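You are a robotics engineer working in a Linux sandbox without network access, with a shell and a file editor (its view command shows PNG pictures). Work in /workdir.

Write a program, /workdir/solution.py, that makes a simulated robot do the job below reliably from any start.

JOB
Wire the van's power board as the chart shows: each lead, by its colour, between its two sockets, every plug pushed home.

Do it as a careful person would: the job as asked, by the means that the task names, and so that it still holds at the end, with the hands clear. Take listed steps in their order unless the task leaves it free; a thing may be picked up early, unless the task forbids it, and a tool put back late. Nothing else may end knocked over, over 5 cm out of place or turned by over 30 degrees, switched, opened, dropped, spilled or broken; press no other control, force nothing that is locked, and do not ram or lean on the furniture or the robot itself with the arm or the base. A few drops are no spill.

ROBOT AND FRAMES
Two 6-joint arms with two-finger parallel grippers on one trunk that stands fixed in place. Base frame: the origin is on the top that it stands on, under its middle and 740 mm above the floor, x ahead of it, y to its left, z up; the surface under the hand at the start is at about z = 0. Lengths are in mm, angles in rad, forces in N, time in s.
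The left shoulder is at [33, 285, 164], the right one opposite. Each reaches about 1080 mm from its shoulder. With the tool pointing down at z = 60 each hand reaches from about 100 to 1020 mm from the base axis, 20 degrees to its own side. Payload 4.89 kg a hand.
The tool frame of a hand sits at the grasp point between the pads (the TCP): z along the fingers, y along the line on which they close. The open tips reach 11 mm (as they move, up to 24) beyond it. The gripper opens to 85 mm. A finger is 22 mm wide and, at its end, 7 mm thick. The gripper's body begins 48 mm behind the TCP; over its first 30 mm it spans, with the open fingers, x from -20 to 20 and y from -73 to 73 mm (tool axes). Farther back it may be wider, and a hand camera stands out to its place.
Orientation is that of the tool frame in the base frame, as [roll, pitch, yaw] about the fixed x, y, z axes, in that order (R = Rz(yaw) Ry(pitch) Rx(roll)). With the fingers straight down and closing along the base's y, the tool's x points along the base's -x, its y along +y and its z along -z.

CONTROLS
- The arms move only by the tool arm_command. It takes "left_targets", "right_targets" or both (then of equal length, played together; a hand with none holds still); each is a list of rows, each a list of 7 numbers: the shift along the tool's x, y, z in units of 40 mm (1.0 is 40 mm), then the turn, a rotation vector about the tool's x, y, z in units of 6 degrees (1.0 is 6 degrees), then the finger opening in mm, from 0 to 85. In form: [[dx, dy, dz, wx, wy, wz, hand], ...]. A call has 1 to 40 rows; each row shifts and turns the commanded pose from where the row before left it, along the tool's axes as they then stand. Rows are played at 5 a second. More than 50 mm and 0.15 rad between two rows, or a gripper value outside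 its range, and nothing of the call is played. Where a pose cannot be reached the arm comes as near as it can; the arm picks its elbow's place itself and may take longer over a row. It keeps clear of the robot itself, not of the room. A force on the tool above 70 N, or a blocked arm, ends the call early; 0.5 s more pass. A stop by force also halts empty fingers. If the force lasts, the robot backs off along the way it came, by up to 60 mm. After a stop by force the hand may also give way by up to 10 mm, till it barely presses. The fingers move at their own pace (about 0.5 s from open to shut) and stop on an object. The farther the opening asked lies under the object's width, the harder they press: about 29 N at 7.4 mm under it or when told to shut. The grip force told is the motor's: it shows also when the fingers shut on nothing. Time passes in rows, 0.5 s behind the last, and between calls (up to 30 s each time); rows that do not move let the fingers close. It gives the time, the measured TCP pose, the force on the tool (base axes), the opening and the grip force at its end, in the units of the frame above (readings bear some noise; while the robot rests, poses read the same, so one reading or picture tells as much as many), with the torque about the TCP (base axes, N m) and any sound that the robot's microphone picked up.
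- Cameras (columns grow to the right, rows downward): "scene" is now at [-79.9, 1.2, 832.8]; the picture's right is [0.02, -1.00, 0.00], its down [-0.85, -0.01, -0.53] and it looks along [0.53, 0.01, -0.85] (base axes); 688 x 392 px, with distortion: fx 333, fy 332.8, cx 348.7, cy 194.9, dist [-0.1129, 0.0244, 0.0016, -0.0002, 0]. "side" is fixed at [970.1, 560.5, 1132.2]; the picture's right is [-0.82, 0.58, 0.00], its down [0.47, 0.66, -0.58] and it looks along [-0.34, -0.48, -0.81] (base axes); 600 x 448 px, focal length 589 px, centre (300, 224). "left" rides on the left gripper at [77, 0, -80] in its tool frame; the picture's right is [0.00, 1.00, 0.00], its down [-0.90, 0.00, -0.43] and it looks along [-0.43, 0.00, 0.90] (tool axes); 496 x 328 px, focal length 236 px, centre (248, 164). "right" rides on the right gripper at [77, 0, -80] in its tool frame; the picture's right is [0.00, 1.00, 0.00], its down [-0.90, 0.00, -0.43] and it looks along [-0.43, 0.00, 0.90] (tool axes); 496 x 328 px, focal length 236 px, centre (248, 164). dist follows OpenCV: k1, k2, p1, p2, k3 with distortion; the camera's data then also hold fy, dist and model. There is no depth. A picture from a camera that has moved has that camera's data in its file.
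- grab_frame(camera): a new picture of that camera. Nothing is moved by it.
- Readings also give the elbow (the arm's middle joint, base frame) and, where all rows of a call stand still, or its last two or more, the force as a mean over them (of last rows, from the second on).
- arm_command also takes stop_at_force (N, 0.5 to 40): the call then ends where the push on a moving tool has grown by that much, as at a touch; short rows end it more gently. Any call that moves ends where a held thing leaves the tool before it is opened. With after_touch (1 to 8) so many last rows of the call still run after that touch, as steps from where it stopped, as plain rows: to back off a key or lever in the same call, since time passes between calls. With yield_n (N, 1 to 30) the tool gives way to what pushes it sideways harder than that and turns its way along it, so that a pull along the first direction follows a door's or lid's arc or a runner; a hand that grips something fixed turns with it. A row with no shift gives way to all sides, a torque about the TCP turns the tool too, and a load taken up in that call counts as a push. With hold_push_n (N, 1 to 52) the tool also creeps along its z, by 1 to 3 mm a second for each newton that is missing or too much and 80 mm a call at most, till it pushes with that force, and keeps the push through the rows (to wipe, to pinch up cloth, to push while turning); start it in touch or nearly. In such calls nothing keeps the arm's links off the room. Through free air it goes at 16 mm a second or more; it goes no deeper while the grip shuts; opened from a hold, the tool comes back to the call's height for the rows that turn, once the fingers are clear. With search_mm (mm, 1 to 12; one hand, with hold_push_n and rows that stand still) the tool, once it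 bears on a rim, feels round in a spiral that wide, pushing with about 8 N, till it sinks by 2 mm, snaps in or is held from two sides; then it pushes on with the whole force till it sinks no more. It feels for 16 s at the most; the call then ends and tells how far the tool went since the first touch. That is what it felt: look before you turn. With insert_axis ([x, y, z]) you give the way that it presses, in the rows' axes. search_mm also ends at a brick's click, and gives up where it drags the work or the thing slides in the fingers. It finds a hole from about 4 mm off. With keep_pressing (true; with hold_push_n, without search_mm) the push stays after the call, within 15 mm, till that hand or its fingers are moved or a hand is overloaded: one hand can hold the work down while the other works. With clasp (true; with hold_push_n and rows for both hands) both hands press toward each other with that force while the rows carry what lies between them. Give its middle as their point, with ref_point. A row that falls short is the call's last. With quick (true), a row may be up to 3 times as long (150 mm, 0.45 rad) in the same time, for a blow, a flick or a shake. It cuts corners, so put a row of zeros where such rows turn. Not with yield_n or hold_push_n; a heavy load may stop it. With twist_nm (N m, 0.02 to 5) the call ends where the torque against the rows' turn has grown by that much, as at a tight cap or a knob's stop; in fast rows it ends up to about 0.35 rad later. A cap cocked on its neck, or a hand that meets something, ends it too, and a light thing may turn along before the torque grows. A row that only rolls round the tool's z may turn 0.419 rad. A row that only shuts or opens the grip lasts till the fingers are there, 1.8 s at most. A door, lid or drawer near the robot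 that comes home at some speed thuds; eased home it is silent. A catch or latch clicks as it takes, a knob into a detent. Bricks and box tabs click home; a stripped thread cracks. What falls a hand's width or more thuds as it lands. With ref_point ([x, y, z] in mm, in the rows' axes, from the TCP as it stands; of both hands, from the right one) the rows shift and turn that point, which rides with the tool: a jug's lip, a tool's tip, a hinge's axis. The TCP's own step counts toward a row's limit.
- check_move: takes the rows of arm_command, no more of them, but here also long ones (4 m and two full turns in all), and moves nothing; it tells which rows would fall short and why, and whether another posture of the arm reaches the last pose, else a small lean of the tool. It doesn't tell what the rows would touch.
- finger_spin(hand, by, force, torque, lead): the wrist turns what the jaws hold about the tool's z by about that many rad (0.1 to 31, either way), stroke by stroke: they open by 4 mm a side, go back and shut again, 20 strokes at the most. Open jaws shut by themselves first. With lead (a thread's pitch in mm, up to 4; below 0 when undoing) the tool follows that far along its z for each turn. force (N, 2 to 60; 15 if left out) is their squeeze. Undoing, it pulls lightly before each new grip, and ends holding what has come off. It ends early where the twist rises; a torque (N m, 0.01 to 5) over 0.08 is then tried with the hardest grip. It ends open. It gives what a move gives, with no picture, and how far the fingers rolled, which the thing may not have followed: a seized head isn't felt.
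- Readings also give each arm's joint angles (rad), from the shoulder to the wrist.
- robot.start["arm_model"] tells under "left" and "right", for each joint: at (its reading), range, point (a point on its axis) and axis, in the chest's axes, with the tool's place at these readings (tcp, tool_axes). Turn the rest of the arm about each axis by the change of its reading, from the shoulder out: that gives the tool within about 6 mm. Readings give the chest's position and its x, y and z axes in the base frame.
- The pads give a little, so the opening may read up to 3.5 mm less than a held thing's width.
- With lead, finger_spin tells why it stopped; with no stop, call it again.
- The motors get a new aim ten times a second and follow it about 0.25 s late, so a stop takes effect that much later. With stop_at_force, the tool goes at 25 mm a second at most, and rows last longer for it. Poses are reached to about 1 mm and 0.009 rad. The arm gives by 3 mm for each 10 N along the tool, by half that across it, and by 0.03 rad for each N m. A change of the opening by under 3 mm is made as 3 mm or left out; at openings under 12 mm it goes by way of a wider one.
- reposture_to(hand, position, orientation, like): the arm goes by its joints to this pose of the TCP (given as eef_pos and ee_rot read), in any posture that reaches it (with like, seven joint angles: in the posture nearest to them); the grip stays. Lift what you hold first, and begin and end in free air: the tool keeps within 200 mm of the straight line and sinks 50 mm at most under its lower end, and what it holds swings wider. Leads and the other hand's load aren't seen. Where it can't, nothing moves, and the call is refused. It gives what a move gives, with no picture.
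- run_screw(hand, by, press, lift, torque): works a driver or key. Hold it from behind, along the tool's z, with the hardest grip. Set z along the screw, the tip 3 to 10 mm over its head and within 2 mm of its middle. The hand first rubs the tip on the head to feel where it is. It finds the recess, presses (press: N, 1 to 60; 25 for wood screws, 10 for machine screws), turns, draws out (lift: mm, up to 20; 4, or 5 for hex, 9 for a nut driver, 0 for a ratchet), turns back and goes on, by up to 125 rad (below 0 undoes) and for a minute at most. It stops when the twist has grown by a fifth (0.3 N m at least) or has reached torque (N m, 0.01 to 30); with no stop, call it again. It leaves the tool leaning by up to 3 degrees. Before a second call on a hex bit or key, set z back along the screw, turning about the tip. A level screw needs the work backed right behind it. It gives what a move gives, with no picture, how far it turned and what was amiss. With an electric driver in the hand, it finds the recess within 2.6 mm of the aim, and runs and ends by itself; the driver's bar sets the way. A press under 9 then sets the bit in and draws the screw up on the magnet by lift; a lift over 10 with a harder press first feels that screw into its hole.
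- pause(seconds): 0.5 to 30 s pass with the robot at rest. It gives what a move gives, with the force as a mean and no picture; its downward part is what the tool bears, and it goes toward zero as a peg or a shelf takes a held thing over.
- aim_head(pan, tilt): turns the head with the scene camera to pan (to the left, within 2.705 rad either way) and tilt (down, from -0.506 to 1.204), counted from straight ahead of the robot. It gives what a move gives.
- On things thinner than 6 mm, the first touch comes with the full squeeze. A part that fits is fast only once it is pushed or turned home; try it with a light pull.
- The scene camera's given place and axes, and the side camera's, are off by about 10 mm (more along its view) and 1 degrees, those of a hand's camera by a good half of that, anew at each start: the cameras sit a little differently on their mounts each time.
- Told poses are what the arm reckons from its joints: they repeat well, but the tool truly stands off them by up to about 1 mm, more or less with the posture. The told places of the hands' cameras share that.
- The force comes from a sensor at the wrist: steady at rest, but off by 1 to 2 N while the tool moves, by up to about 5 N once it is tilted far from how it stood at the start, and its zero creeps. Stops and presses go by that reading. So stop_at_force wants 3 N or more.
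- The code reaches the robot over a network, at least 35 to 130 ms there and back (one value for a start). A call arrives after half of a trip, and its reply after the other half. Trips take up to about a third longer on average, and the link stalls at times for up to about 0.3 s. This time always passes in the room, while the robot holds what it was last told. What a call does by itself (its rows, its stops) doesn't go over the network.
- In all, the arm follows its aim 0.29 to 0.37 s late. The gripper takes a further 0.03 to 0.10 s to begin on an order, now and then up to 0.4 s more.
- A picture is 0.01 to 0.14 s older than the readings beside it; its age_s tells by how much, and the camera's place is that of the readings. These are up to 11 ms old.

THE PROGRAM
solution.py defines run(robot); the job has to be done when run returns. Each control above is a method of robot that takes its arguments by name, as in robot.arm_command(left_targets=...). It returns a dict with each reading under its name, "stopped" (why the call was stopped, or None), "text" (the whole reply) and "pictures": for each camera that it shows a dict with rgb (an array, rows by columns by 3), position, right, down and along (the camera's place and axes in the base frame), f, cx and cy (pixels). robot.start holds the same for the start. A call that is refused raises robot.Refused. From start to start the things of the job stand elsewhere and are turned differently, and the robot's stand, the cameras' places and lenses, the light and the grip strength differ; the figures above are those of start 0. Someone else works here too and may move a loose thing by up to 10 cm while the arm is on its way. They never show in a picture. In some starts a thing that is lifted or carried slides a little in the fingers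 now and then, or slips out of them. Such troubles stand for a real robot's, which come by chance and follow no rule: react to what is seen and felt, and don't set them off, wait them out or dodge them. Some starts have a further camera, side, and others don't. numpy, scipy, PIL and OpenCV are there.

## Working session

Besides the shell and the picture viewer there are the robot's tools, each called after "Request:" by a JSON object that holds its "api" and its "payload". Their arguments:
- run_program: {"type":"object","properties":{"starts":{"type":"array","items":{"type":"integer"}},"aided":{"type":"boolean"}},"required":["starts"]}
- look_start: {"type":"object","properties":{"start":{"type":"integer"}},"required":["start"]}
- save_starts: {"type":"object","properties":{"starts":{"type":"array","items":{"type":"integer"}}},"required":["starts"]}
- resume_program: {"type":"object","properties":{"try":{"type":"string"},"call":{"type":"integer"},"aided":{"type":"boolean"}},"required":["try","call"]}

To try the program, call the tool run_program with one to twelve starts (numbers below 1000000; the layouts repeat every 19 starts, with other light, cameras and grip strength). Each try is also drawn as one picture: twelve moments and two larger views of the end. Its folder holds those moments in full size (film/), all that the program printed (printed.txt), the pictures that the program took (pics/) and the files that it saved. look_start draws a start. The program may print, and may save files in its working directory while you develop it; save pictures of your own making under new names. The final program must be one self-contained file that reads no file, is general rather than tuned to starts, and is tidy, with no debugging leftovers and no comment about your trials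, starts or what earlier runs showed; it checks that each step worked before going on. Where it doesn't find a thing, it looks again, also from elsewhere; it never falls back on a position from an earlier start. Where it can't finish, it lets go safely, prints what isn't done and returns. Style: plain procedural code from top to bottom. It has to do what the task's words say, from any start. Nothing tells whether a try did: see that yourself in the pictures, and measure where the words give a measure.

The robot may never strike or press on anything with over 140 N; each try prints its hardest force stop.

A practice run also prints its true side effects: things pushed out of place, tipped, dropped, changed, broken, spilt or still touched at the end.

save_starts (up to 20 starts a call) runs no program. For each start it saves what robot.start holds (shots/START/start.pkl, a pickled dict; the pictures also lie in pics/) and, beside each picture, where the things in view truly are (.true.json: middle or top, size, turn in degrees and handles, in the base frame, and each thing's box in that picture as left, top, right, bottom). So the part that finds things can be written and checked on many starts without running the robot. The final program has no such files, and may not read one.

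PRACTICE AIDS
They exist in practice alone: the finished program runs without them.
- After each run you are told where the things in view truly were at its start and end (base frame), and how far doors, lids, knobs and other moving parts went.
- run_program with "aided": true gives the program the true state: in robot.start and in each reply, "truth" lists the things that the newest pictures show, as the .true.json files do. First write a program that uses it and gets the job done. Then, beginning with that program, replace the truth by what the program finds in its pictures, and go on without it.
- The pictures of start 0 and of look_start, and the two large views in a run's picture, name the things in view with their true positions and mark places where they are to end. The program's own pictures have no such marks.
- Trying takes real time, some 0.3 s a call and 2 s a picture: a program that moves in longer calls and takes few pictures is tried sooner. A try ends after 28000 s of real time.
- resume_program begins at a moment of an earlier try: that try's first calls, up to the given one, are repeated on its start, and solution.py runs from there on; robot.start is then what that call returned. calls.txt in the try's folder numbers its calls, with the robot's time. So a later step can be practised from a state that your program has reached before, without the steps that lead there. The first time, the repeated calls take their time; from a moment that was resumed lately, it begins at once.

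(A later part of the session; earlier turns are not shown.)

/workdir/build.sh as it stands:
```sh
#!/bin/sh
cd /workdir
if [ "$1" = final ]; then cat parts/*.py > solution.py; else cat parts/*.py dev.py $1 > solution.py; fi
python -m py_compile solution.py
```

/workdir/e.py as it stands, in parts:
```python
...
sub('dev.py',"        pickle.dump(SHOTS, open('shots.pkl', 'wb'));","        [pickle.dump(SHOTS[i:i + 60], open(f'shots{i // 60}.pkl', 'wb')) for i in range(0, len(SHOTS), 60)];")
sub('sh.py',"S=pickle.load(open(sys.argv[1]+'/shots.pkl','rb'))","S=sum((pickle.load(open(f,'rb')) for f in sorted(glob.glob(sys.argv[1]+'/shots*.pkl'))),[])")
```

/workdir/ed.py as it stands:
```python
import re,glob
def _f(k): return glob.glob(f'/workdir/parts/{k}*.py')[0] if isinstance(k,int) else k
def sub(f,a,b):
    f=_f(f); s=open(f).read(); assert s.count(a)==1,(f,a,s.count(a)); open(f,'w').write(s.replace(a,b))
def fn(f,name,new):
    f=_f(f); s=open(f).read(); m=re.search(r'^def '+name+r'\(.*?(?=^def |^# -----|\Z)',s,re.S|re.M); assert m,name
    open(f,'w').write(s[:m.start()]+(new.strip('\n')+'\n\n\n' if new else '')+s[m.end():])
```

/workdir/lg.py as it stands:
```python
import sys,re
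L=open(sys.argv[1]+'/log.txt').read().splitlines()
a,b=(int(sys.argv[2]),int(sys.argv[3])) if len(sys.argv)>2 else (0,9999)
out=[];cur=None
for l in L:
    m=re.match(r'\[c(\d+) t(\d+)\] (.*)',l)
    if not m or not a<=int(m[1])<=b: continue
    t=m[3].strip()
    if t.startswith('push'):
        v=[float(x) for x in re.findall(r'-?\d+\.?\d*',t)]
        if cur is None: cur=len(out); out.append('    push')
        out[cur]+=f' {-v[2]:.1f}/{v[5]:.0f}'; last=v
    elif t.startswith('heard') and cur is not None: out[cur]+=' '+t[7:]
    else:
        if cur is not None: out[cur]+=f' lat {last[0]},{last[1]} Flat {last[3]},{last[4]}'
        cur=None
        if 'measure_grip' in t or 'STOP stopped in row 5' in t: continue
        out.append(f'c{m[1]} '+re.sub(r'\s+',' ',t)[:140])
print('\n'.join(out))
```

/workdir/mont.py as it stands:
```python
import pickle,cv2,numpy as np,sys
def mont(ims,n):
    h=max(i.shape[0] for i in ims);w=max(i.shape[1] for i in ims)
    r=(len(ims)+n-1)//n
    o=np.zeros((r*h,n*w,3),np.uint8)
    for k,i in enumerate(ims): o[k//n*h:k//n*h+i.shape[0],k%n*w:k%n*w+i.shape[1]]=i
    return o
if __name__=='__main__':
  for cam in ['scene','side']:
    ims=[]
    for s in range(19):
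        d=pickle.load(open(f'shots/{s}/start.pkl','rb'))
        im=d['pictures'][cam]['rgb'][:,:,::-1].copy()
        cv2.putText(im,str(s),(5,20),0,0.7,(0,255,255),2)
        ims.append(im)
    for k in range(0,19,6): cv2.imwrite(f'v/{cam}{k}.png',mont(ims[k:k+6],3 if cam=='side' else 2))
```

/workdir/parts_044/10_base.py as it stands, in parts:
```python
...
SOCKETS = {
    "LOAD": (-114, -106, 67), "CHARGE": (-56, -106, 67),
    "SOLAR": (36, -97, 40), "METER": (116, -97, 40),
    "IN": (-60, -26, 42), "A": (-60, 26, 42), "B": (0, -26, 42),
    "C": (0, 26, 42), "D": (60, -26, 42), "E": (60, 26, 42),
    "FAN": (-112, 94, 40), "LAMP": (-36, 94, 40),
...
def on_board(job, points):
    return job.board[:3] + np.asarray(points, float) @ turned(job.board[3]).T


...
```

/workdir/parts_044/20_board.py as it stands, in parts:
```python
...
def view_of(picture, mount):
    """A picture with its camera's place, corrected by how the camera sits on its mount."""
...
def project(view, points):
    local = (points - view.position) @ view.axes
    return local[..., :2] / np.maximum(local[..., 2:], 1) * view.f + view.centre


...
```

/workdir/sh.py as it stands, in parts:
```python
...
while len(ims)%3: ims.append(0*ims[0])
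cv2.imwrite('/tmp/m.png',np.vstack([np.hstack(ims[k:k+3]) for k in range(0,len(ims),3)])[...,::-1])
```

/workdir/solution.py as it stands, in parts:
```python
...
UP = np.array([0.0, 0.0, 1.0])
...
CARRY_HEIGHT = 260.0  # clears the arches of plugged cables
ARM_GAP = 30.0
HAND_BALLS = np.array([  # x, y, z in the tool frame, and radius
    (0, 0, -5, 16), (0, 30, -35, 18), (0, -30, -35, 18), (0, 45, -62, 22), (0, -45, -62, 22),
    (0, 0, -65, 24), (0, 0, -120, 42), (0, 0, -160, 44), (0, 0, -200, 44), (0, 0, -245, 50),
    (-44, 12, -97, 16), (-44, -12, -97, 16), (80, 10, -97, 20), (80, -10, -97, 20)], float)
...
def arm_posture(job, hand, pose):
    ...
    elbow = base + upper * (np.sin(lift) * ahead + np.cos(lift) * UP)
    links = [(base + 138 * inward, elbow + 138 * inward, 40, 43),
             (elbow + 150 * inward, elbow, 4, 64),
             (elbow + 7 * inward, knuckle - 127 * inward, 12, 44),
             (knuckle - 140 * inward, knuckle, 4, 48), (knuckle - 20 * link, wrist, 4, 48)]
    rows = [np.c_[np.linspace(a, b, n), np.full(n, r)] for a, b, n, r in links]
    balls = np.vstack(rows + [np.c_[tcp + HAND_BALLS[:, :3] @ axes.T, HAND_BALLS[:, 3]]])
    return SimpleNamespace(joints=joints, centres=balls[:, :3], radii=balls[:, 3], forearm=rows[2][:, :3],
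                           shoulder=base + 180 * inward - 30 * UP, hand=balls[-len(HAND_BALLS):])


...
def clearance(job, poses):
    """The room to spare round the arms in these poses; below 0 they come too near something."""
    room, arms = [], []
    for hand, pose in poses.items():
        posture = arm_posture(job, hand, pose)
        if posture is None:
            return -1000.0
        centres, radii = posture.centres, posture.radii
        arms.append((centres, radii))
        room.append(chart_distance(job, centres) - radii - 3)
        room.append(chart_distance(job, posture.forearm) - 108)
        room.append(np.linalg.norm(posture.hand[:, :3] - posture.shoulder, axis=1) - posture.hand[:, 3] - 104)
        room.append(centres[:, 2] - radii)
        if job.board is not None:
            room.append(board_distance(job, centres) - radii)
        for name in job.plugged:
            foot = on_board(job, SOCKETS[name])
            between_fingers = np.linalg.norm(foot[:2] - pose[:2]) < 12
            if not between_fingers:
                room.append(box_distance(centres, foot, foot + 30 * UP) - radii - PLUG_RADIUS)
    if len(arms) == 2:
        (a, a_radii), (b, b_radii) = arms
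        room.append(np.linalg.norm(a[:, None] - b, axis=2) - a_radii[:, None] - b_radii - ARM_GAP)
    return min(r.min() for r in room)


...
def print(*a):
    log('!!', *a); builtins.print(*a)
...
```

```bash
cd /workdir; for d in runs/044_*; do echo -n "${d#runs/044_} "; grep SEEN $d/log.txt | sed 's/.*SEEN//; s/@[0-9]*//g'; done; grep -h "depth" runs/044_*/log.txt | awk '{print $5,$6,$7}' | sort | uniq -c; grep -h "depth.*home" runs/044_*/log.txt | awk '{print $4}' | sort -n | sed -n '1,5p;$p' | xargs; grep -c "thud\|pop" runs/044_*/log.txt | xargs; ls runs/044_start260 runs/044_start260/pics | head -20; ls runs/044_start260/film
```

```text
start218  C:gr+0 PHONE:gr+0 SOLAR:ye+0 CHARGE:ye+0 A:or+0 LAMP:or+0 B:wh+0 FAN:wh+0 IN:re+0 LOAD:re+0
start244  C:gr+0 PHONE:gr+0 SOLAR:ye+0 CHARGE:ye+0 A:or+0 LAMP:or+0 B:wh+0 FAN:wh+0 IN:re+0 LOAD:re+0
start245  C:gr+0 PHONE:gr+0 SOLAR:ye+0 CHARGE:ye+0 A:or+0 LAMP:or+0 B:wh+0 FAN:wh+0 IN:re+0 LOAD:re+0
start250  C:gr+0 PHONE:gr+0 SOLAR:ye+0 CHARGE:ye+0 A:or+0 LAMP:or+0 B:wh+0 FAN:wh+0 IN:re+0 LOAD:re+0
start251  C:gr+0 PHONE:gr+0 SOLAR:ye+0 CHARGE:ye+0 A:or+0 LAMP:or+0 B:wh+0 FAN:wh+0 IN:re+0 LOAD:re+0
start252  C:gr+0 PHONE:gr+0 SOLAR:ye+0 CHARGE:ye+0 A:or+0 LAMP:or+0 B:wh+0 FAN:wh+0 IN:re+0 LOAD:re+0
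start253  C:gr+0 PHONE:gr+0 SOLAR:ye+0 CHARGE:ye+0 A:or+0 LAMP:or+0 B:wh+0 FAN:wh+0 IN:re+0 LOAD:re+0
start255  C:gr+0 PHONE:gr+0 SOLAR:ye+0 CHARGE:ye+0 A:or+0 LAMP:or+0 B:wh+0 FAN:wh+0 IN:re+0 LOAD:re+0
start256  C:gr+0 PHONE:gr+0 SOLAR:ye+0 CHARGE:ye+0 A:or+0 LAMP:or+0 B:wh+0 FAN:wh+0 IN:re+0 LOAD:re+0
start260  C:gr+0 PHONE:gr+0 SOLAR:ye+0 CHARGE:ye+0 A:or+0 LAMP:or+0 B:wh+0 FAN:wh+0 IN:re+0 LOAD:re+0
start263  C:gr+0 PHONE:gr+0 SOLAR:ye+0 CHARGE:ye+0 A:or+0 LAMP:or+0 B:wh+0 FAN:wh+0 IN:re+0 LOAD:re+0
start279  C:gr+0 PHONE:gr+0 SOLAR:ye+0 CHARGE:ye+0 A:or+0 LAMP:or+0 B:wh+0 FAN:wh+0 IN:re+0 LOAD:re+0
    146 home  
     23 part way in
8.9 9.0 9.0 9.0 9.1 11.2
runs/044_start218/log.txt:0 runs/044_start244/log.txt:0 runs/044_start245/log.txt:0 runs/044_start250/log.txt:0 runs/044_start251/log.txt:0 runs/044_start252/log.txt:0 runs/044_start253/log.txt:0 runs/044_start255/log.txt:0 runs/044_start256/log.txt:0 runs/044_start260/log.txt:0 runs/044_start263/log.txt:0 runs/044_start279/log.txt:0
runs/044_start260:
calls.txt
film
film.png
log.txt
pics
printed.txt
shots0.pkl
shots1.pkl
solution.py
states.pkl

runs/044_start260/pics:
000_left.json
000_left.png
000_right.json
000_right.png
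000_scene.json
000_scene.png
000_side.json
00_0s.png
01_43s.png
02_94s.png
03_148s.png
04_219s.png
05_316s.png
06_441s.png
07_613s.png
08_806s.png
09_998s.png
10_1170s.png
11_1383s.png
```

```bash
cd /workdir && cat > feet2.py <<'E'
exec(open('load.py').read())
rows=[]
for d in sorted(glob.glob(sys.argv[1])):
    S=sum((pickle.load(open(f,'rb')) for f in sorted(glob.glob(d+'/shots*.pkl'))),[])
    last={}
    for s in S:
        if s['tag'].endswith(' plug_in'):
            job=SimpleNamespace(**s['job']); name=list(job.plugged)[-1]
            v=view_of(s['pic'],job.mount[s['cam']]); p=project(v,on_board(job,SOCKETS[name]))
            im=cv2.getRectSubPix(np.uint8(np.clip(v.rgb,0,255)),(64,56),(float(p[0]),float(p[1])+6))
            im=cv2.resize(np.uint8(255*(im/255)**.6),(160,140),interpolation=cv2.INTER_CUBIC)
            cv2.putText(im,d[-3:]+' '+name,(2,12),0,.45,(255,255,0),1); last[name]=im
    rows.append(np.hstack([last[n] for n in ('E','METER','D','PUMP')]))
cv2.imwrite('/tmp/m.png',np.vstack([np.hstack(rows[i:i+2]) for i in range(0,len(rows),2)])[...,::-1])
E
python feet2.py 'runs/044_*'; grep -h -B12 "depth 11.2" runs/044_*/log.txt | cut -c1-100 | tail -8; grep -l "depth 11.2" runs/044_*/log.txt; python lg.py runs/044_start260 | grep -B8 -A12 "part way in at" | cut -c1-260
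```

```text
[c504 t947] push [ 0.   0.  -5.4] [-1.1 -0.5 20.3]
[c505 t948] push [ 0.   0.  -8.8] [-0.2  0.4 16.7]
[c506 t948]    heard: snap
[c506 t949] push [  0.    0.  -10.3] [-0.3  0.  16.5]
[c507 t950] push [  0.    0.  -11.3] [-1.  -0.4 18.3]
[c508 t951]    gain 2.4
[c508 t951]    in [ -0.    0.6 -10. ] w 13.1
[c508 t951]    depth 11.2 home
runs/044_start252/log.txt
c183 true-believed grip left [-0.6 0.4 -0.1] tilt 1 shot 34
c188 touch 0.6
    push -0.4/-0 1.0/2 2.1/3 2.7/5 3.5/7 4.2/8 4.6/11 5.3/12 6.2/14 6.3/16 6.7/20 lat 0.0,0.0 Flat -1.0,0.6
c206 in [ 0. -0.7 -6. ] w 13.2
c206 depth 6.6 part way in
c207 press_on_shoulder green left PHONE shot 36
    push 1.7/1 4.2/0 6.0/3 6.2/7 6.4/11 6.9/16 7.2/20 8.3/22 8.1/28 8.3/28 8.3/29 lat 0.3,-1.7 Flat -1.4,-1.3
c227 S part way in
c229 !! green lead: the plug is part way in at PHONE
c230 unplug green PHONE shot 37
c230 pull_out green left PHONE shot 37
c235 grasp left width 13.2 28.1 at [606. -57.6 54.5] [120. -30.] err [ 1.7 -1.4 0.3] [-0.5 0.2 0.3]
    push -0.2/-6 -1.0/-13 -8.7/-2 -10.2/-2 -13.2/-2 -15.3/-2 -18.2/-2 -19.9/-2 -23.1/-2 -25.0/-2 -28.1/-2 lat 0.6,-1.9 Flat -0.4,0.1
c248 plug_in green left PHONE shot 37
c250 true-believed grip left [-3.3 0.4 -1.6] tilt 4 shot 37
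c251 true-believed grip left [-3.3 0.4 -1.6] tilt 4 shot 38
c255 touch -0.3
    push 0.1/-0 1.2/3 2.3/4 3.2/6 3.8/8 4.4/11 4.6/12 5.6/15 6.7/15 snap 8.8/15 9.2/17 lat 0.0,0.0 Flat -0.9,0.6
c271 gain 2.5
c271 in [ 0.7 -0.4 -9.6] w 13.2
c271 depth 9.2 home
```

View /tmp/m.png

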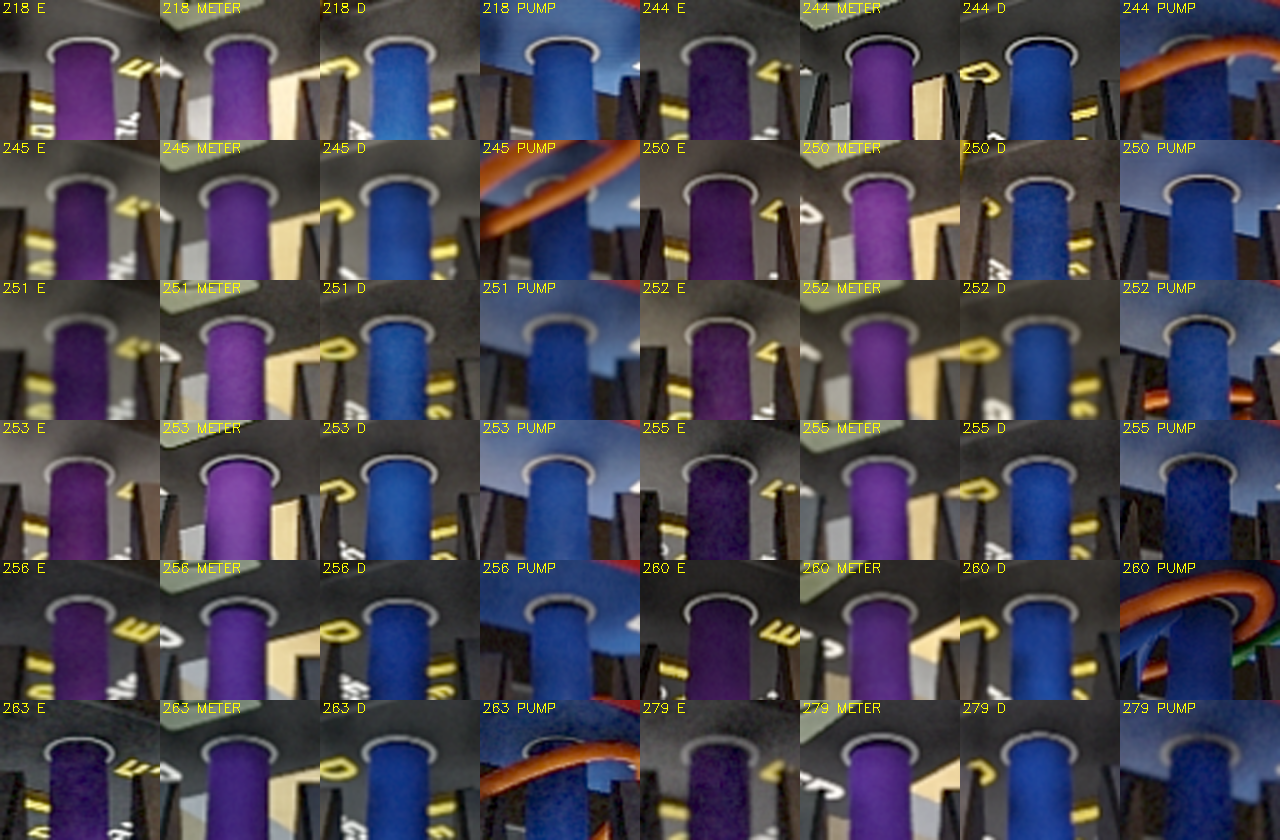

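```bash
cd /workdir && cat > e.py <<'E'
exec(open('ed.py').read())
sub(1,"""                           shoulder=base + 180 * inward - 30 * UP, hand=balls[-len(HAND_BALLS):])""","""                           shoulder=base + 180 * inward - 30 * UP)""")
sub(1,"""        room.append(np.linalg.norm(posture.hand[:, :3] - posture.shoulder, axis=1) - posture.hand[:, 3] - 104)
""","""        to_shoulder = np.linalg.norm(centres - posture.shoulder, axis=1) - radii - SHOULDER_RADIUS
        room.append(to_shoulder[-len(HAND_BALLS):])
""")
sub(1,"ARM_GAP = 30.0","ARM_GAP, SHOULDER_RADIUS = 30.0, 104.0")
E
python e.py; ./build.sh final; python - <<'E'
import ast,re,collections
s=open('/workdir/solution.py').read(); t=ast.parse(s)
names=collections.Counter(n.id for n in ast.walk(t) if isinstance(n,ast.Name) and isinstance(n.ctx,ast.Load))
top=[n.name for n in t.body if isinstance(n,(ast.FunctionDef,ast.ClassDef))]+[x.id for n in t.body if isinstance(n,ast.Assign) for x in ast.walk(n.targets[0]) if isinstance(x,ast.Name)]
print('unused',[n for n in top if not names[n]])
for f in t.body:
    if isinstance(f,ast.FunctionDef):
        st={n.id for n in ast.walk(f) if isinstance(n,ast.Name) and isinstance(n.ctx,ast.Store)}|{a.arg for a in f.args.args}
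        ld={n.id for n in ast.walk(f) if isinstance(n,ast.Name) and isinstance(n.ctx,ast.Load)}
        if st-ld-{'_'}: print(f.name,st-ld-{'_'})
print(len(s.splitlines()),max(map(len,s.splitlines())),re.findall(r'truth|open\(|pickle|debug|trial|TODO',s), re.findall(r'\n\n\n\n',s))
E
grep -n "print(" solution.py; python fake.py 9 13 | cut -c1-200; rm -rf parts_045; cp -r parts parts_045; cp solution.py solution_045.py; tail -3 solution.py
```

```text
unused ['run']
1422 110 [] []
1378:            print(f"{colour} lead: {trouble}")
1391:                print(f"{job.plugged[name]} lead: it has come out of {name}")
1420:        print(f"Stopped: {trouble}")
1422:    print("Not wired: " + ", ".join(missing) if missing else "All leads are wired.")
9 50.0 pu:l60[lE60, rMETER60] gr:r60[rC60, lPHONE60] ye:l0[lSOLAR60, rCHARGE60] or:r60[rA60, lLAMP60] bl:r60[rD60, lPUMP60] wh:l60[rB60, lFAN60] re:l60[lIN60, rLOAD60] sim 497 204 cpu 7
13 -150.0 pu:l60[lE60, rMETER20] gr:r-20[rC60, lPHONE60] ye:l0[lSOLAR60, rCHARGE60] or:r-30[rA60, lLAMP60] bl:r-20[rD60, lPUMP60] wh:l60[rB60, lFAN60] re:l60[lIN60, rLOAD80] sim 541 231 cpu 8
        print(f"Stopped: {trouble}")
    missing = [colour for colour in COLOURS if not job.wiring or not is_wired(job, colour)]
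    print("Not wired: " + ", ".join(missing) if missing else "All leads are wired.")
```

Request:
{"api": "run_program", "payload": {"starts": [300,301,302,303,304,305,306,307,308,309,310,311]}}

```text
start 300: the program ran to its end; ended at 1115 s after 543 calls; force stops 0; side effects: none; picture: runs/045_start300/film.png
truly, at the start (base frame, mm): red lead middle [557.0, 307.0, 3.0]; red plug middle [568.0, 199.0, 7.0], turned -6.0 degrees; red plug middle [524.0, 203.0, 7.0], turned 175.0 degrees; yellow lead middle [393.0, 324.0, 3.0]; yellow plug middle [395.0, 214.0, 7.0], turned 173.0 degrees; yellow plug middle [352.0, 224.0, 7.0], turned -11.0 degrees; orange lead middle [656.0, -365.0, 3.0]; orange plug middle [677.0, -258.0, 7.0], turned -179.0 degrees; orange plug middle [633.0, -258.0, 7.0], turned 0.0 degrees; white lead middle [676.0, 308.0, 3.0]; white plug middle [664.0, 200.0, 7.0], turned 162.0 degrees; white plug middle [622.0, 213.0, 7.0], turned 162.0 degrees; green lead middle [369.0, -417.0, 3.0]; green plug middle [409.0, -315.0, 7.0], turned -10.0 degrees; green plug middle [365.0, -308.0, 7.0], turned 172.0 degrees; blue lead middle [531.0, -410.0, 3.0]
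truly, at the end (base frame, mm): red lead middle [452.0, -148.0, 96.0]; red plug middle [375.0, -156.0, 82.0], turned 54.0 degrees; red plug middle [429.0, -76.0, 57.0], turned -60.0 degrees; yellow lead middle [499.0, -196.0, 81.0]; yellow plug middle [433.0, -156.0, 82.0], turned 34.0 degrees; yellow plug middle [525.0, -147.0, 55.0], turned -60.0 degrees; orange lead middle [497.0, 4.0, 77.0]; orange plug middle [453.0, 44.0, 55.0], turned 142.0 degrees; orange plug middle [429.0, -24.0, 57.0], turned -121.0 degrees; white lead middle [471.0, 5.0, 124.0]; white plug middle [489.0, -76.0, 57.0], turned 48.0 degrees; white plug middle [377.0, 44.0, 55.0], turned -61.0 degrees; green lead middle [592.0, -14.0, 76.0]; green plug middle [605.0, 44.0, 55.0], turned 140.0 degrees; green plug middle [489.0, -24.0, 57.0], turned -121.0 degrees; blue lead middle [597.0, -11.0, 90.0]
All leads are wired.

start 301: the program ran to its end; ended at 1228 s after 630 calls; force stops 0; side effects: none; picture: runs/045_start301/film.png
truly, at the start (base frame, mm): red lead middle [551.0, 282.0, 3.0]; red plug middle [554.0, 173.0, 7.0], turned -11.0 degrees; red plug middle [510.0, 181.0, 7.0], turned 170.0 degrees; yellow lead middle [241.0, 244.0, 3.0]; yellow plug middle [302.0, 153.0, 7.0], turned -158.0 degrees; yellow plug middle [261.0, 137.0, 7.0], turned 21.0 degrees; orange lead middle [524.0, -396.0, 3.0]; orange plug middle [601.0, -319.0, 7.0], turned 150.0 degrees; orange plug middle [563.0, -294.0, 7.0], turned -35.0 degrees; white lead middle [647.0, 330.0, 3.0]; white plug middle [630.0, 223.0, 7.0], turned -21.0 degrees; white plug middle [589.0, 238.0, 7.0], turned 161.0 degrees; green lead middle [359.0, -411.0, 3.0]; green plug middle [406.0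, -313.0, 7.0], turned -14.0 degrees; green plug middle [363.0, -302.0, 7.0], turned 168.0 degrees; blue lead middle [501.0, -442.0, 4.0]
truly, at the end (base frame, mm): red lead middle [369.0, -136.0, 72.0]; red plug middle [429.0, -76.0, 57.0], turned -59.0 degrees; red plug middle [375.0, -155.0, 82.0], turned 123.0 degrees; yellow lead middle [484.0, -201.0, 88.0]; yellow plug middle [433.0, -156.0, 82.0], turned 62.0 degrees; yellow plug middle [525.0, -147.0, 55.0], turned -158.0 degrees; orange lead middle [494.0, 27.0, 78.0]; orange plug middle [453.0, 44.0, 55.0], turned 93.0 degrees; orange plug middle [429.0, -23.0, 57.0], turned -57.0 degrees; white lead middle [403.0, -50.0, 76.0]; white plug middle [377.0, 44.0, 55.0], turned -59.0 degrees; white plug middle [489.0, -76.0, 57.0], turned 80.0 degrees; green lead middle [520.0, 49.0, 75.0]; green plug middle [489.0, -24.0, 57.0], turned -145.0 degrees; green plug middle [605.0, 44.0, 55.0], turned 56.0 degrees; blue lead middle [485.0, -18.0, 90.0]
orange lead: the hanging plug has moved
All leads are wired.

start 302: the program ran to its end; ended at 1234 s after 594 calls; force stops 0; side effects: none; picture: runs/045_start302/film.png
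truly, at the start (base frame, mm): red lead middle [537.0, 254.0, 3.0]; red plug middle [570.0, 150.0, 7.0], turned 5.0 degrees; red plug middle [527.0, 146.0, 7.0], turned -173.0 degrees; yellow lead middle [381.0, 264.0, 3.0]; yellow plug middle [375.0, 155.0, 7.0], turned 165.0 degrees; yellow plug middle [332.0, 167.0, 7.0], turned -16.0 degrees; orange lead middle [602.0, -423.0, 3.0]; orange plug middle [651.0, -326.0, 7.0], turned 165.0 degrees; orange plug middle [609.0, -314.0, 7.0], turned -16.0 degrees; white lead middle [677.0, 236.0, 3.0]; white plug middle [665.0, 128.0, 7.0], turned 162.0 degrees; white plug middle [623.0, 142.0, 7.0], turned 162.0 degrees; green lead middle [313.0, -438.0, 3.0]; green plug middle [373.0, -347.0, 7.0], turned -22.0 degrees; green plug middle [332.0, -330.0, 7.0], turned 160.0 degrees; blue lead middle [479.0, -440.0, 3.0]
truly, at the end (base frame, mm): red lead middle [449.0, -197.0, 95.0]; red plug middle [375.0, -206.0, 82.0], turned 71.0 degrees; red plug middle [429.0, -125.0, 57.0], turned -59.0 degrees; yellow lead middle [496.0, -244.0, 80.0]; yellow plug middle [433.0, -206.0, 82.0], turned 48.0 degrees; yellow plug middle [525.0, -197.0, 55.0], turned -63.0 degrees; orange lead middle [472.0, -8.0, 76.0]; orange plug middle [453.0, -6.0, 55.0], turned 54.0 degrees; orange plug middle [429.0, -73.0, 57.0], turned -12.0 degrees; white lead middle [403.0, -100.0, 76.0]; white plug middle [377.0, -6.0, 55.0], turned -58.0 degrees; white plug middle [489.0, -126.0, 57.0], turned 83.0 degrees; green lead middle [523.0, -4.0, 71.0]; green plug middle [489.0, -74.0, 57.0], turned -139.0 degrees; green plug middle [605.0, -6.0, 55.0], turned 39.0 degrees; blue lead middle [557.0, -30.0, 83.0]
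All leads are wired.

start 303: the program ran to its end; ended at 1202 s after 612 calls; force stops 0; side effects: none; picture: runs/045_start303/film.png
truly, at the start (base frame, mm): red lead middle [567.0, 400.0, 3.0]; red plug middle [557.0, 292.0, 7.0], turned -18.0 degrees; red plug middle [515.0, 305.0, 7.0], turned 164.0 degrees; yellow lead middle [330.0, 368.0, 3.0]; yellow plug middle [354.0, 262.0, 7.0], turned -178.0 degrees; yellow plug middle [310.0, 261.0, 7.0], turned 0.0 degrees; orange lead middle [664.0, -285.0, 3.0]; orange plug middle [622.0, -185.0, 7.0], turned 34.0 degrees; orange plug middle [586.0, -209.0, 7.0], turned 34.0 degrees; white lead middle [657.0, 413.0, 3.0]; white plug middle [651.0, 304.0, 7.0], turned -15.0 degrees; white plug middle [609.0, 315.0, 7.0], turned 167.0 degrees; green lead middle [431.0, -310.0, 3.0]; green plug middle [420.0, -201.0, 7.0], turned 17.0 degrees; green plug middle [378.0, -214.0, 7.0], turned -161.0 degrees; blue lead middle [526.0, -303.0, 3.0]
truly, at the end (base frame, mm): red lead middle [443.0, -48.0, 90.0]; red plug middle [375.0, -56.0, 82.0], turned 100.0 degrees; red plug middle [429.0, 24.0, 57.0], turned -52.0 degrees; yellow lead middle [453.0, -28.0, 80.0]; yellow plug middle [525.0, -47.0, 55.0], turned -39.0 degrees; yellow plug middle [433.0, -57.0, 82.0], turned 103.0 degrees; orange lead middle [498.0, 110.0, 87.0]; orange plug middle [453.0, 144.0, 55.0], turned 137.0 degrees; orange plug middle [429.0, 76.0, 57.0], turned -58.0 degrees; white lead middle [471.0, 105.0, 123.0]; white plug middle [489.0, 24.0, 57.0], turned 49.0 degrees; white plug middle [377.0, 144.0, 55.0], turned -60.0 degrees; green lead middle [525.0, 151.0, 73.0]; green plug middle [489.0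, 76.0, 57.0], turned -130.0 degrees; green plug middle [605.0, 144.0, 55.0], turned 97.0 degrees; blue lead middle [492.0, 102.0, 98.0]
All leads are wired.

start 304: the program ran to its end; ended at 1151 s after 563 calls; force stops 0; side effects: none; picture: runs/045_start304/film.png
truly, at the start (base frame, mm): red lead middle [526.0, 311.0, 3.0]; red plug middle [566.0, 210.0, 7.0], turned 9.0 degrees; red plug middle [523.0, 202.0, 7.0], turned -169.0 degrees; yellow lead middle [375.0, 296.0, 3.0]; yellow plug middle [393.0, 188.0, 7.0], turned 178.0 degrees; yellow plug middle [349.0, 190.0, 7.0], turned -3.0 degrees; orange lead middle [605.0, -420.0, 3.0]; orange plug middle [609.0, -312.0, 7.0], turned -170.0 degrees; orange plug middle [565.0, -319.0, 7.0], turned 9.0 degrees; white lead middle [637.0, 325.0, 3.0]; white plug middle [663.0, 219.0, 7.0], turned 1.0 degrees; white plug middle [619.0, 218.0, 7.0], turned -176.0 degrees; green lead middle [354.0, -380.0, 3.0]; green plug middle [342.0, -272.0, 7.0], turned 18.0 degrees; green plug middle [300.0, -286.0, 7.0], turned -160.0 degrees; blue lead middle [454.0, -422.0, 3.0]
truly, at the end (base frame, mm): red lead middle [459.0, -136.0, 102.0]; red plug middle [375.0, -156.0, 82.0], turned 54.0 degrees; red plug middle [429.0, -76.0, 57.0], turned -58.0 degrees; yellow lead middle [439.0, -176.0, 92.0]; yellow plug middle [525.0, -147.0, 55.0], turned -62.0 degrees; yellow plug middle [433.0, -156.0, 82.0], turned 84.0 degrees; orange lead middle [395.0, 35.0, 74.0]; orange plug middle [429.0, -24.0, 57.0], turned -120.0 degrees; orange plug middle [453.0, 44.0, 55.0], turned 99.0 degrees; white lead middle [399.0, -51.0, 78.0]; white plug middle [377.0, 44.0, 55.0], turned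 -82.0 degrees; white plug middle [489.0, -76.0, 57.0], turned 81.0 degrees; green lead middle [526.0, 50.0, 74.0]; green plug middle [489.0, -24.0, 57.0], turned -135.0 degrees; green plug middle [605.0, 44.0, 55.0], turned 98.0 degrees; blue lead middle [495.0, -15.0, 76.0]
All leads are wired.

start 305: the program ran to its end; ended at 1222 s after 596 calls; force stops 0; side effects: none; picture: runs/045_start305/film.png
truly, at the start (base frame, mm): red lead middle [570.0, 295.0, 3.0]; red plug middle [561.0, 187.0, 7.0], turned -18.0 degrees; red plug middle [518.0, 200.0, 7.0], turned 164.0 degrees; yellow lead middle [356.0, 267.0, 3.0]; yellow plug middle [391.0, 164.0, 7.0], turned -173.0 degrees; yellow plug middle [347.0, 159.0, 7.0], turned 6.0 degrees; orange lead middle [609.0, -406.0, 3.0]; orange plug middle [654.0, -307.0, 7.0], turned 168.0 degrees; orange plug middle [611.0, -298.0, 7.0], turned -14.0 degrees; white lead middle [676.0, 305.0, 3.0]; white plug middle [649.0, 199.0, 7.0], turned 154.0 degrees; white plug middle [610.0, 219.0, 7.0], turned 154.0 degrees; green lead middle [301.0, -392.0, 3.0]; green plug middle [380.0, -319.0, 7.0], turned -36.0 degrees; green plug middle [345.0, -293.0, 7.0], turned 146.0 degrees; blue lead middle [466.0, -422.0, 3.0]
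truly, at the end (base frame, mm): red lead middle [460.0, -136.0, 102.0]; red plug middle [375.0, -156.0, 82.0], turned 53.0 degrees; red plug middle [429.0, -76.0, 57.0], turned -58.0 degrees; yellow lead middle [440.0, -176.0, 92.0]; yellow plug middle [525.0, -147.0, 55.0], turned -62.0 degrees; yellow plug middle [433.0, -155.0, 82.0], turned 85.0 degrees; orange lead middle [501.0, -10.0, 94.0]; orange plug middle [453.0, 44.0, 55.0], turned 123.0 degrees; orange plug middle [428.0, -23.0, 57.0], turned -135.0 degrees; white lead middle [474.0, 8.0, 121.0]; white plug middle [489.0, -76.0, 57.0], turned 40.0 degrees; white plug middle [377.0, 44.0, 55.0], turned -37.0 degrees; green lead middle [582.0, 13.0, 65.0]; green plug middle [605.0, 45.0, 55.0], turned 138.0 degrees; green plug middle [489.0, -24.0, 57.0], turned -57.0 degrees; blue lead middle [592.0, -10.0, 71.0]
All leads are wired.

start 306: the program ran to its end; ended at 1141 s after 555 calls; force stops 0; side effects: none; picture: runs/045_start306/film.png
truly, at the start (base frame, mm): red lead middle [545.0, 321.0, 3.0]; red plug middle [567.0, 214.0, 7.0], turned -1.0 degrees; red plug middle [523.0, 214.0, 7.0], turned -179.0 degrees; yellow lead middle [345.0, 299.0, 3.0]; yellow plug middle [356.0, 196.0, 7.0], turned -5.0 degrees; yellow plug middle [316.0, 189.0, 7.0], turned -10.0 degrees; orange lead middle [645.0, -406.0, 3.0]; orange plug middle [642.0, -298.0, 7.0], turned -166.0 degrees; orange plug middle [599.0, -307.0, 7.0], turned 12.0 degrees; white lead middle [618.0, 327.0, 3.0]; white plug middle [663.0, 228.0, 7.0], turned 12.0 degrees; white plug middle [620.0, 219.0, 7.0], turned -166.0 degrees; green lead middle [292.0, -387.0, 3.0]; green plug middle [354.0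, -297.0, 7.0], turned -23.0 degrees; green plug middle [313.0, -280.0, 7.0], turned 159.0 degrees; blue lead middle [474.0, -404.0, 3.0]
truly, at the end (base frame, mm): red lead middle [453.0, -146.0, 99.0]; red plug middle [375.0, -155.0, 82.0], turned 56.0 degrees; red plug middle [429.0, -76.0, 57.0], turned -59.0 degrees; yellow lead middle [498.0, -196.0, 83.0]; yellow plug middle [433.0, -156.0, 82.0], turned 43.0 degrees; yellow plug middle [525.0, -147.0, 55.0], turned -61.0 degrees; orange lead middle [394.0, 35.0, 74.0]; orange plug middle [429.0, -24.0, 57.0], turned -121.0 degrees; orange plug middle [453.0, 44.0, 55.0], turned 99.0 degrees; white lead middle [403.0, -50.0, 77.0]; white plug middle [377.0, 44.0, 55.0], turned -60.0 degrees; white plug middle [489.0, -76.0, 57.0], turned 80.0 degrees; green lead middle [582.0, 12.0, 65.0]; green plug middle [605.0, 44.0, 55.0], turned 126.0 degrees; green plug middle [489.0, -24.0, 57.0], turned -55.0 degrees; blue lead middle [592.0, -10.0, 72.0]
All leads are wired.

start 307: the program ran to its end; ended at 1182 s after 567 calls; force stops 0; side effects: none; picture: runs/045_start307/film.png
truly, at the start (base frame, mm): red lead middle [547.0, 391.0, 3.0]; red plug middle [575.0, 286.0, 7.0], turned 3.0 degrees; red plug middle [531.0, 283.0, 7.0], turned -176.0 degrees; yellow lead middle [286.0, 409.0, 3.0]; yellow plug middle [355.0, 325.0, 7.0], turned -152.0 degrees; yellow plug middle [316.0, 304.0, 7.0], turned 27.0 degrees; orange lead middle [636.0, -316.0, 3.0]; orange plug middle [633.0, -208.0, 7.0], turned -166.0 degrees; orange plug middle [590.0, -218.0, 7.0], turned 12.0 degrees; white lead middle [623.0, 411.0, 3.0]; white plug middle [667.0, 311.0, 7.0], turned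 11.0 degrees; white plug middle [623.0, 302.0, 7.0], turned -166.0 degrees; green lead middle [382.0, -300.0, 3.0]; green plug middle [435.0, -205.0, 7.0], turned -18.0 degrees; green plug middle [393.0, -192.0, 7.0], turned 164.0 degrees; blue lead middle [504.0, -330.0, 3.0]
truly, at the end (base frame, mm): red lead middle [449.0, -48.0, 96.0]; red plug middle [375.0, -56.0, 82.0], turned 69.0 degrees; red plug middle [429.0, 24.0, 57.0], turned -59.0 degrees; yellow lead middle [491.0, -102.0, 86.0]; yellow plug middle [433.0, -56.0, 82.0], turned 46.0 degrees; yellow plug middle [525.0, -47.0, 55.0], turned -123.0 degrees; orange lead middle [501.0, 106.0, 92.0]; orange plug middle [453.0, 144.0, 55.0], turned 137.0 degrees; orange plug middle [429.0, 76.0, 57.0], turned -121.0 degrees; white lead middle [401.0, 49.0, 79.0]; white plug middle [377.0, 144.0, 55.0], turned -59.0 degrees; white plug middle [489.0, 24.0, 57.0], turned 81.0 degrees; green lead middle [525.0, 150.0, 74.0]; green plug middle [489.0, 76.0, 57.0], turned -121.0 degrees; green plug middle [605.0, 144.0, 55.0], turned 97.0 degrees; blue lead middle [593.0, 89.0, 71.0]
All leads are wired.

start 308: the program ran to its end; ended at 1146 s after 595 calls; force stops 0; side effects: none; picture: runs/045_start308/film.png
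truly, at the start (base frame, mm): red lead middle [521.0, 373.0, 3.0]; red plug middle [563.0, 272.0, 7.0], turned 10.0 degrees; red plug middle [519.0, 264.0, 7.0], turned -169.0 degrees; yellow lead middle [310.0, 397.0, 3.0]; yellow plug middle [373.0, 308.0, 7.0], turned -156.0 degrees; yellow plug middle [333.0, 290.0, 7.0], turned 23.0 degrees; orange lead middle [682.0, -292.0, 2.0]; orange plug middle [641.0, -191.0, 7.0], turned 35.0 degrees; orange plug middle [605.0, -216.0, 7.0], turned 35.0 degrees; white lead middle [600.0, 424.0, 3.0]; white plug middle [647.0, 326.0, 7.0], turned 13.0 degrees; white plug middle [604.0, 316.0, 7.0], turned -165.0 degrees; green lead middle [385.0, -304.0, 3.0]; green plug middle [384.0, -196.0, 7.0], turned 11.0 degrees; green plug middle [341.0, -204.0, 7.0], turned -167.0 degrees; blue lead middle [524.0, -290.0, 3.0]
truly, at the end (base frame, mm): red lead middle [367.0, -23.0, 69.0]; red plug middle [429.0, 24.0, 57.0], turned -60.0 degrees; red plug middle [375.0, -55.0, 82.0], turned 103.0 degrees; yellow lead middle [454.0, -78.0, 86.0]; yellow plug middle [525.0, -47.0, 55.0], turned 7.0 degrees; yellow plug middle [433.0, -56.0, 82.0], turned 79.0 degrees; orange lead middle [498.0, 109.0, 75.0]; orange plug middle [453.0, 144.0, 55.0], turned 143.0 degrees; orange plug middle [428.0, 76.0, 57.0], turned -97.0 degrees; white lead middle [475.0, 109.0, 113.0]; white plug middle [489.0, 24.0, 57.0], turned 62.0 degrees; white plug middle [377.0, 144.0, 55.0], turned -66.0 degrees; green lead middle [583.0, 112.0, 66.0]; green plug middle [605.0, 144.0, 55.0], turned 116.0 degrees; green plug middle [489.0, 76.0, 57.0], turned -54.0 degrees; blue lead middle [594.0, 104.0, 84.0]
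All leads are wired.

start 309: the program ran to its end; ended at 1339 s after 674 calls; force stops 0; side effects: none; picture: runs/045_start309/film.png
truly, at the start (base frame, mm): red lead middle [512.0, 433.0, 4.0]; red plug middle [535.0, 331.0, 7.0], turned -178.0 degrees; red plug middle [510.0, 324.0, 7.0], turned 8.0 degrees; yellow lead middle [342.0, 391.0, 3.0]; yellow plug middle [357.0, 283.0, 7.0], turned 176.0 degrees; yellow plug middle [313.0, 286.0, 7.0], turned -5.0 degrees; orange lead middle [585.0, -291.0, 7.0]; orange plug middle [630.0, -190.0, 6.0], turned 165.0 degrees; orange plug middle [588.0, -185.0, 7.0], turned 171.0 degrees; white lead middle [569.0, 423.0, 4.0]; white plug middle [645.0, 335.0, 7.0], turned -148.0 degrees; white plug middle [601.0, 327.0, 7.0], turned -145.0 degrees; green lead middle [427.0, -312.0, 3.0]; green plug middle [407.0, -205.0, 7.0], turned 21.0 degrees; green plug middle [366.0, -221.0, 7.0], turned -157.0 degrees; blue lead middle [522.0, -304.0, 4.0]
truly, at the end (base frame, mm): red lead middle [400.0, -44.0, 106.0]; red plug middle [375.0, -56.0, 82.0], turned -121.0 degrees; red plug middle [429.0, 24.0, 57.0], turned -137.0 degrees; yellow lead middle [438.0, -69.0, 92.0]; yellow plug middle [524.0, -47.0, 55.0], turned -61.0 degrees; yellow plug middle [433.0, -55.0, 82.0], turned 82.0 degrees; orange lead middle [495.0, 115.0, 72.0]; orange plug middle [453.0, 144.0, 55.0], turned 101.0 degrees; orange plug middle [430.0, 76.0, 57.0], turned -54.0 degrees; white lead middle [406.0, 49.0, 74.0]; white plug middle [377.0, 144.0, 55.0], turned -56.0 degrees; white plug middle [489.0, 24.0, 57.0], turned 84.0 degrees; green lead middle [585.0, 112.0, 65.0]; green plug middle [605.0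, 144.0, 55.0], turned 134.0 degrees; green plug middle [490.0, 77.0, 58.0], turned -68.0 degrees; blue lead middle [578.0, 97.0, 70.0]
All leads are wired.

start 310: the program ran to its end; ended at 1164 s after 600 calls; force stops 0; side effects: none; picture: runs/045_start310/film.png
truly, at the start (base frame, mm): red lead middle [495.0, 391.0, 4.0]; red plug middle [561.0, 302.0, 7.0], turned -155.0 degrees; red plug middle [523.0, 289.0, 7.0], turned -153.0 degrees; yellow lead middle [414.0, 410.0, 5.0]; yellow plug middle [384.0, 306.0, 7.0], turned 153.0 degrees; yellow plug middle [345.0, 326.0, 7.0], turned -29.0 degrees; orange lead middle [622.0, -281.0, 3.0]; orange plug middle [642.0, -174.0, 7.0], turned -179.0 degrees; orange plug middle [598.0, -175.0, 7.0], turned 0.0 degrees; white lead middle [648.0, 398.0, 3.0]; white plug middle [669.0, 291.0, 7.0], turned -2.0 degrees; white plug middle [625.0, 292.0, 7.0], turned -179.0 degrees; green lead middle [353.0, -281.0, 3.0]; green plug middle [416.0, -192.0, 7.0], turned -24.0 degrees; green plug middle [376.0, -174.0, 7.0], turned 158.0 degrees; blue lead middle [483.0, -296.0, 3.0]
truly, at the end (base frame, mm): red lead middle [434.0, -52.0, 91.0]; red plug middle [429.0, 24.0, 57.0], turned 54.0 degrees; red plug middle [375.0, -56.0, 82.0], turned 3.0 degrees; yellow lead middle [446.0, -28.0, 80.0]; yellow plug middle [525.0, -47.0, 55.0], turned -37.0 degrees; yellow plug middle [433.0, -56.0, 82.0], turned 83.0 degrees; orange lead middle [396.0, 136.0, 74.0]; orange plug middle [429.0, 76.0, 57.0], turned -119.0 degrees; orange plug middle [453.0, 144.0, 55.0], turned 99.0 degrees; white lead middle [408.0, 49.0, 70.0]; white plug middle [377.0, 144.0, 55.0], turned -59.0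 degrees; white plug middle [489.0, 24.0, 57.0], turned 81.0 degrees; green lead middle [583.0, 112.0, 65.0]; green plug middle [606.0, 144.0, 55.0], turned 134.0 degrees; green plug middle [489.0, 76.0, 57.0], turned -63.0 degrees; blue lead middle [493.0, 89.0, 76.0]
All leads are wired.

start 311: the program ran to its end; ended at 1528 s after 816 calls; force stops 0; side effects: none; picture: runs/045_start311/film.png
truly, at the start (base frame, mm): red lead middle [508.0, 324.0, 3.0]; red plug middle [557.0, 226.0, 7.0], turned 15.0 degrees; red plug middle [514.0, 216.0, 7.0], turned 11.0 degrees; yellow lead middle [414.0, 353.0, 3.0]; yellow plug middle [452.0, 251.0, 7.0], turned 5.0 degrees; yellow plug middle [408.0, 245.0, 7.0], turned 7.0 degrees; orange lead middle [656.0, -381.0, 3.0]; orange plug middle [673.0, -273.0, 7.0], turned -177.0 degrees; orange plug middle [629.0, -275.0, 7.0], turned 2.0 degrees; white lead middle [583.0, 314.0, 3.0]; white plug middle [649.0, 229.0, 7.0], turned 27.0 degrees; white plug middle [611.0, 209.0, 7.0], turned -152.0 degrees; green lead middle [463.0, -422.0, 4.0]; green plug middle [428.0, -318.0, 7.0], turned 29.0 degrees; green plug middle [389.0, -344.0, 7.0], turned 31.0 degrees; blue lead middle [491.0, -419.0, 5.0]
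truly, at the end (base frame, mm): red lead middle [451.0, -147.0, 94.0]; red plug middle [375.0, -156.0, 82.0], turned 58.0 degrees; red plug middle [429.0, -76.0, 57.0], turned -60.0 degrees; yellow lead middle [497.0, -193.0, 78.0]; yellow plug middle [433.0, -156.0, 82.0], turned 55.0 degrees; yellow plug middle [525.0, -147.0, 55.0], turned -60.0 degrees; orange lead middle [495.0, 5.0, 83.0]; orange plug middle [453.0, 44.0, 55.0], turned 103.0 degrees; orange plug middle [428.0, -23.0, 57.0], turned -122.0 degrees; white lead middle [399.0, -51.0, 78.0]; white plug middle [377.0, 44.0, 55.0], turned -79.0 degrees; white plug middle [489.0, -76.0, 57.0], turned 85.0 degrees; green lead middle [523.0, 50.0, 71.0]; green plug middle [489.0, -24.0, 57.0], turned -134.0 degrees; green plug middle [605.0, 44.0, 55.0], turned 96.0 degrees; blue lead middle [527.0, 5.0, 80.0]
orange lead: the plug is held up at LAMP
blue lead: the fingers met something
blue lead: the plug has slid in the fingers
All leads are wired.
```

```bash
cd /workdir; cmp solution.py solution_045.py; ls runs/045_start309/pics | wc -l; ls runs/045_start309/pics | tail -8; cat runs/045_start309/pics/$(ls runs/045_start309/pics | grep json | tail -1) | head -c 900; echo; ls runs/045_start309; tail -5 runs/045_start309/calls.txt
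```

```text
186
685_right.json
685_right.png
686_left.json
686_left.png
729_left.json
729_left.png
732_right.json
732_right.png
{"position": [488.1, -7.3, 371.8], "right": [1.0, -0.0012, -0.0017], "down": [-0.0008, -0.9841, 0.178], "along": [-0.0019, -0.178, -0.9841], "f": 236.4, "cx": 248.0, "cy": 164.0, "age_s": 0.033}
calls.txt
film
film.png
pics
printed.txt
solution.py
670 1326.2 s grab_frame
671 1330.2 s arm_command
672 1334.8 s arm_command
673 1334.9 s grab_frame
674 1338.8 s arm_command
```

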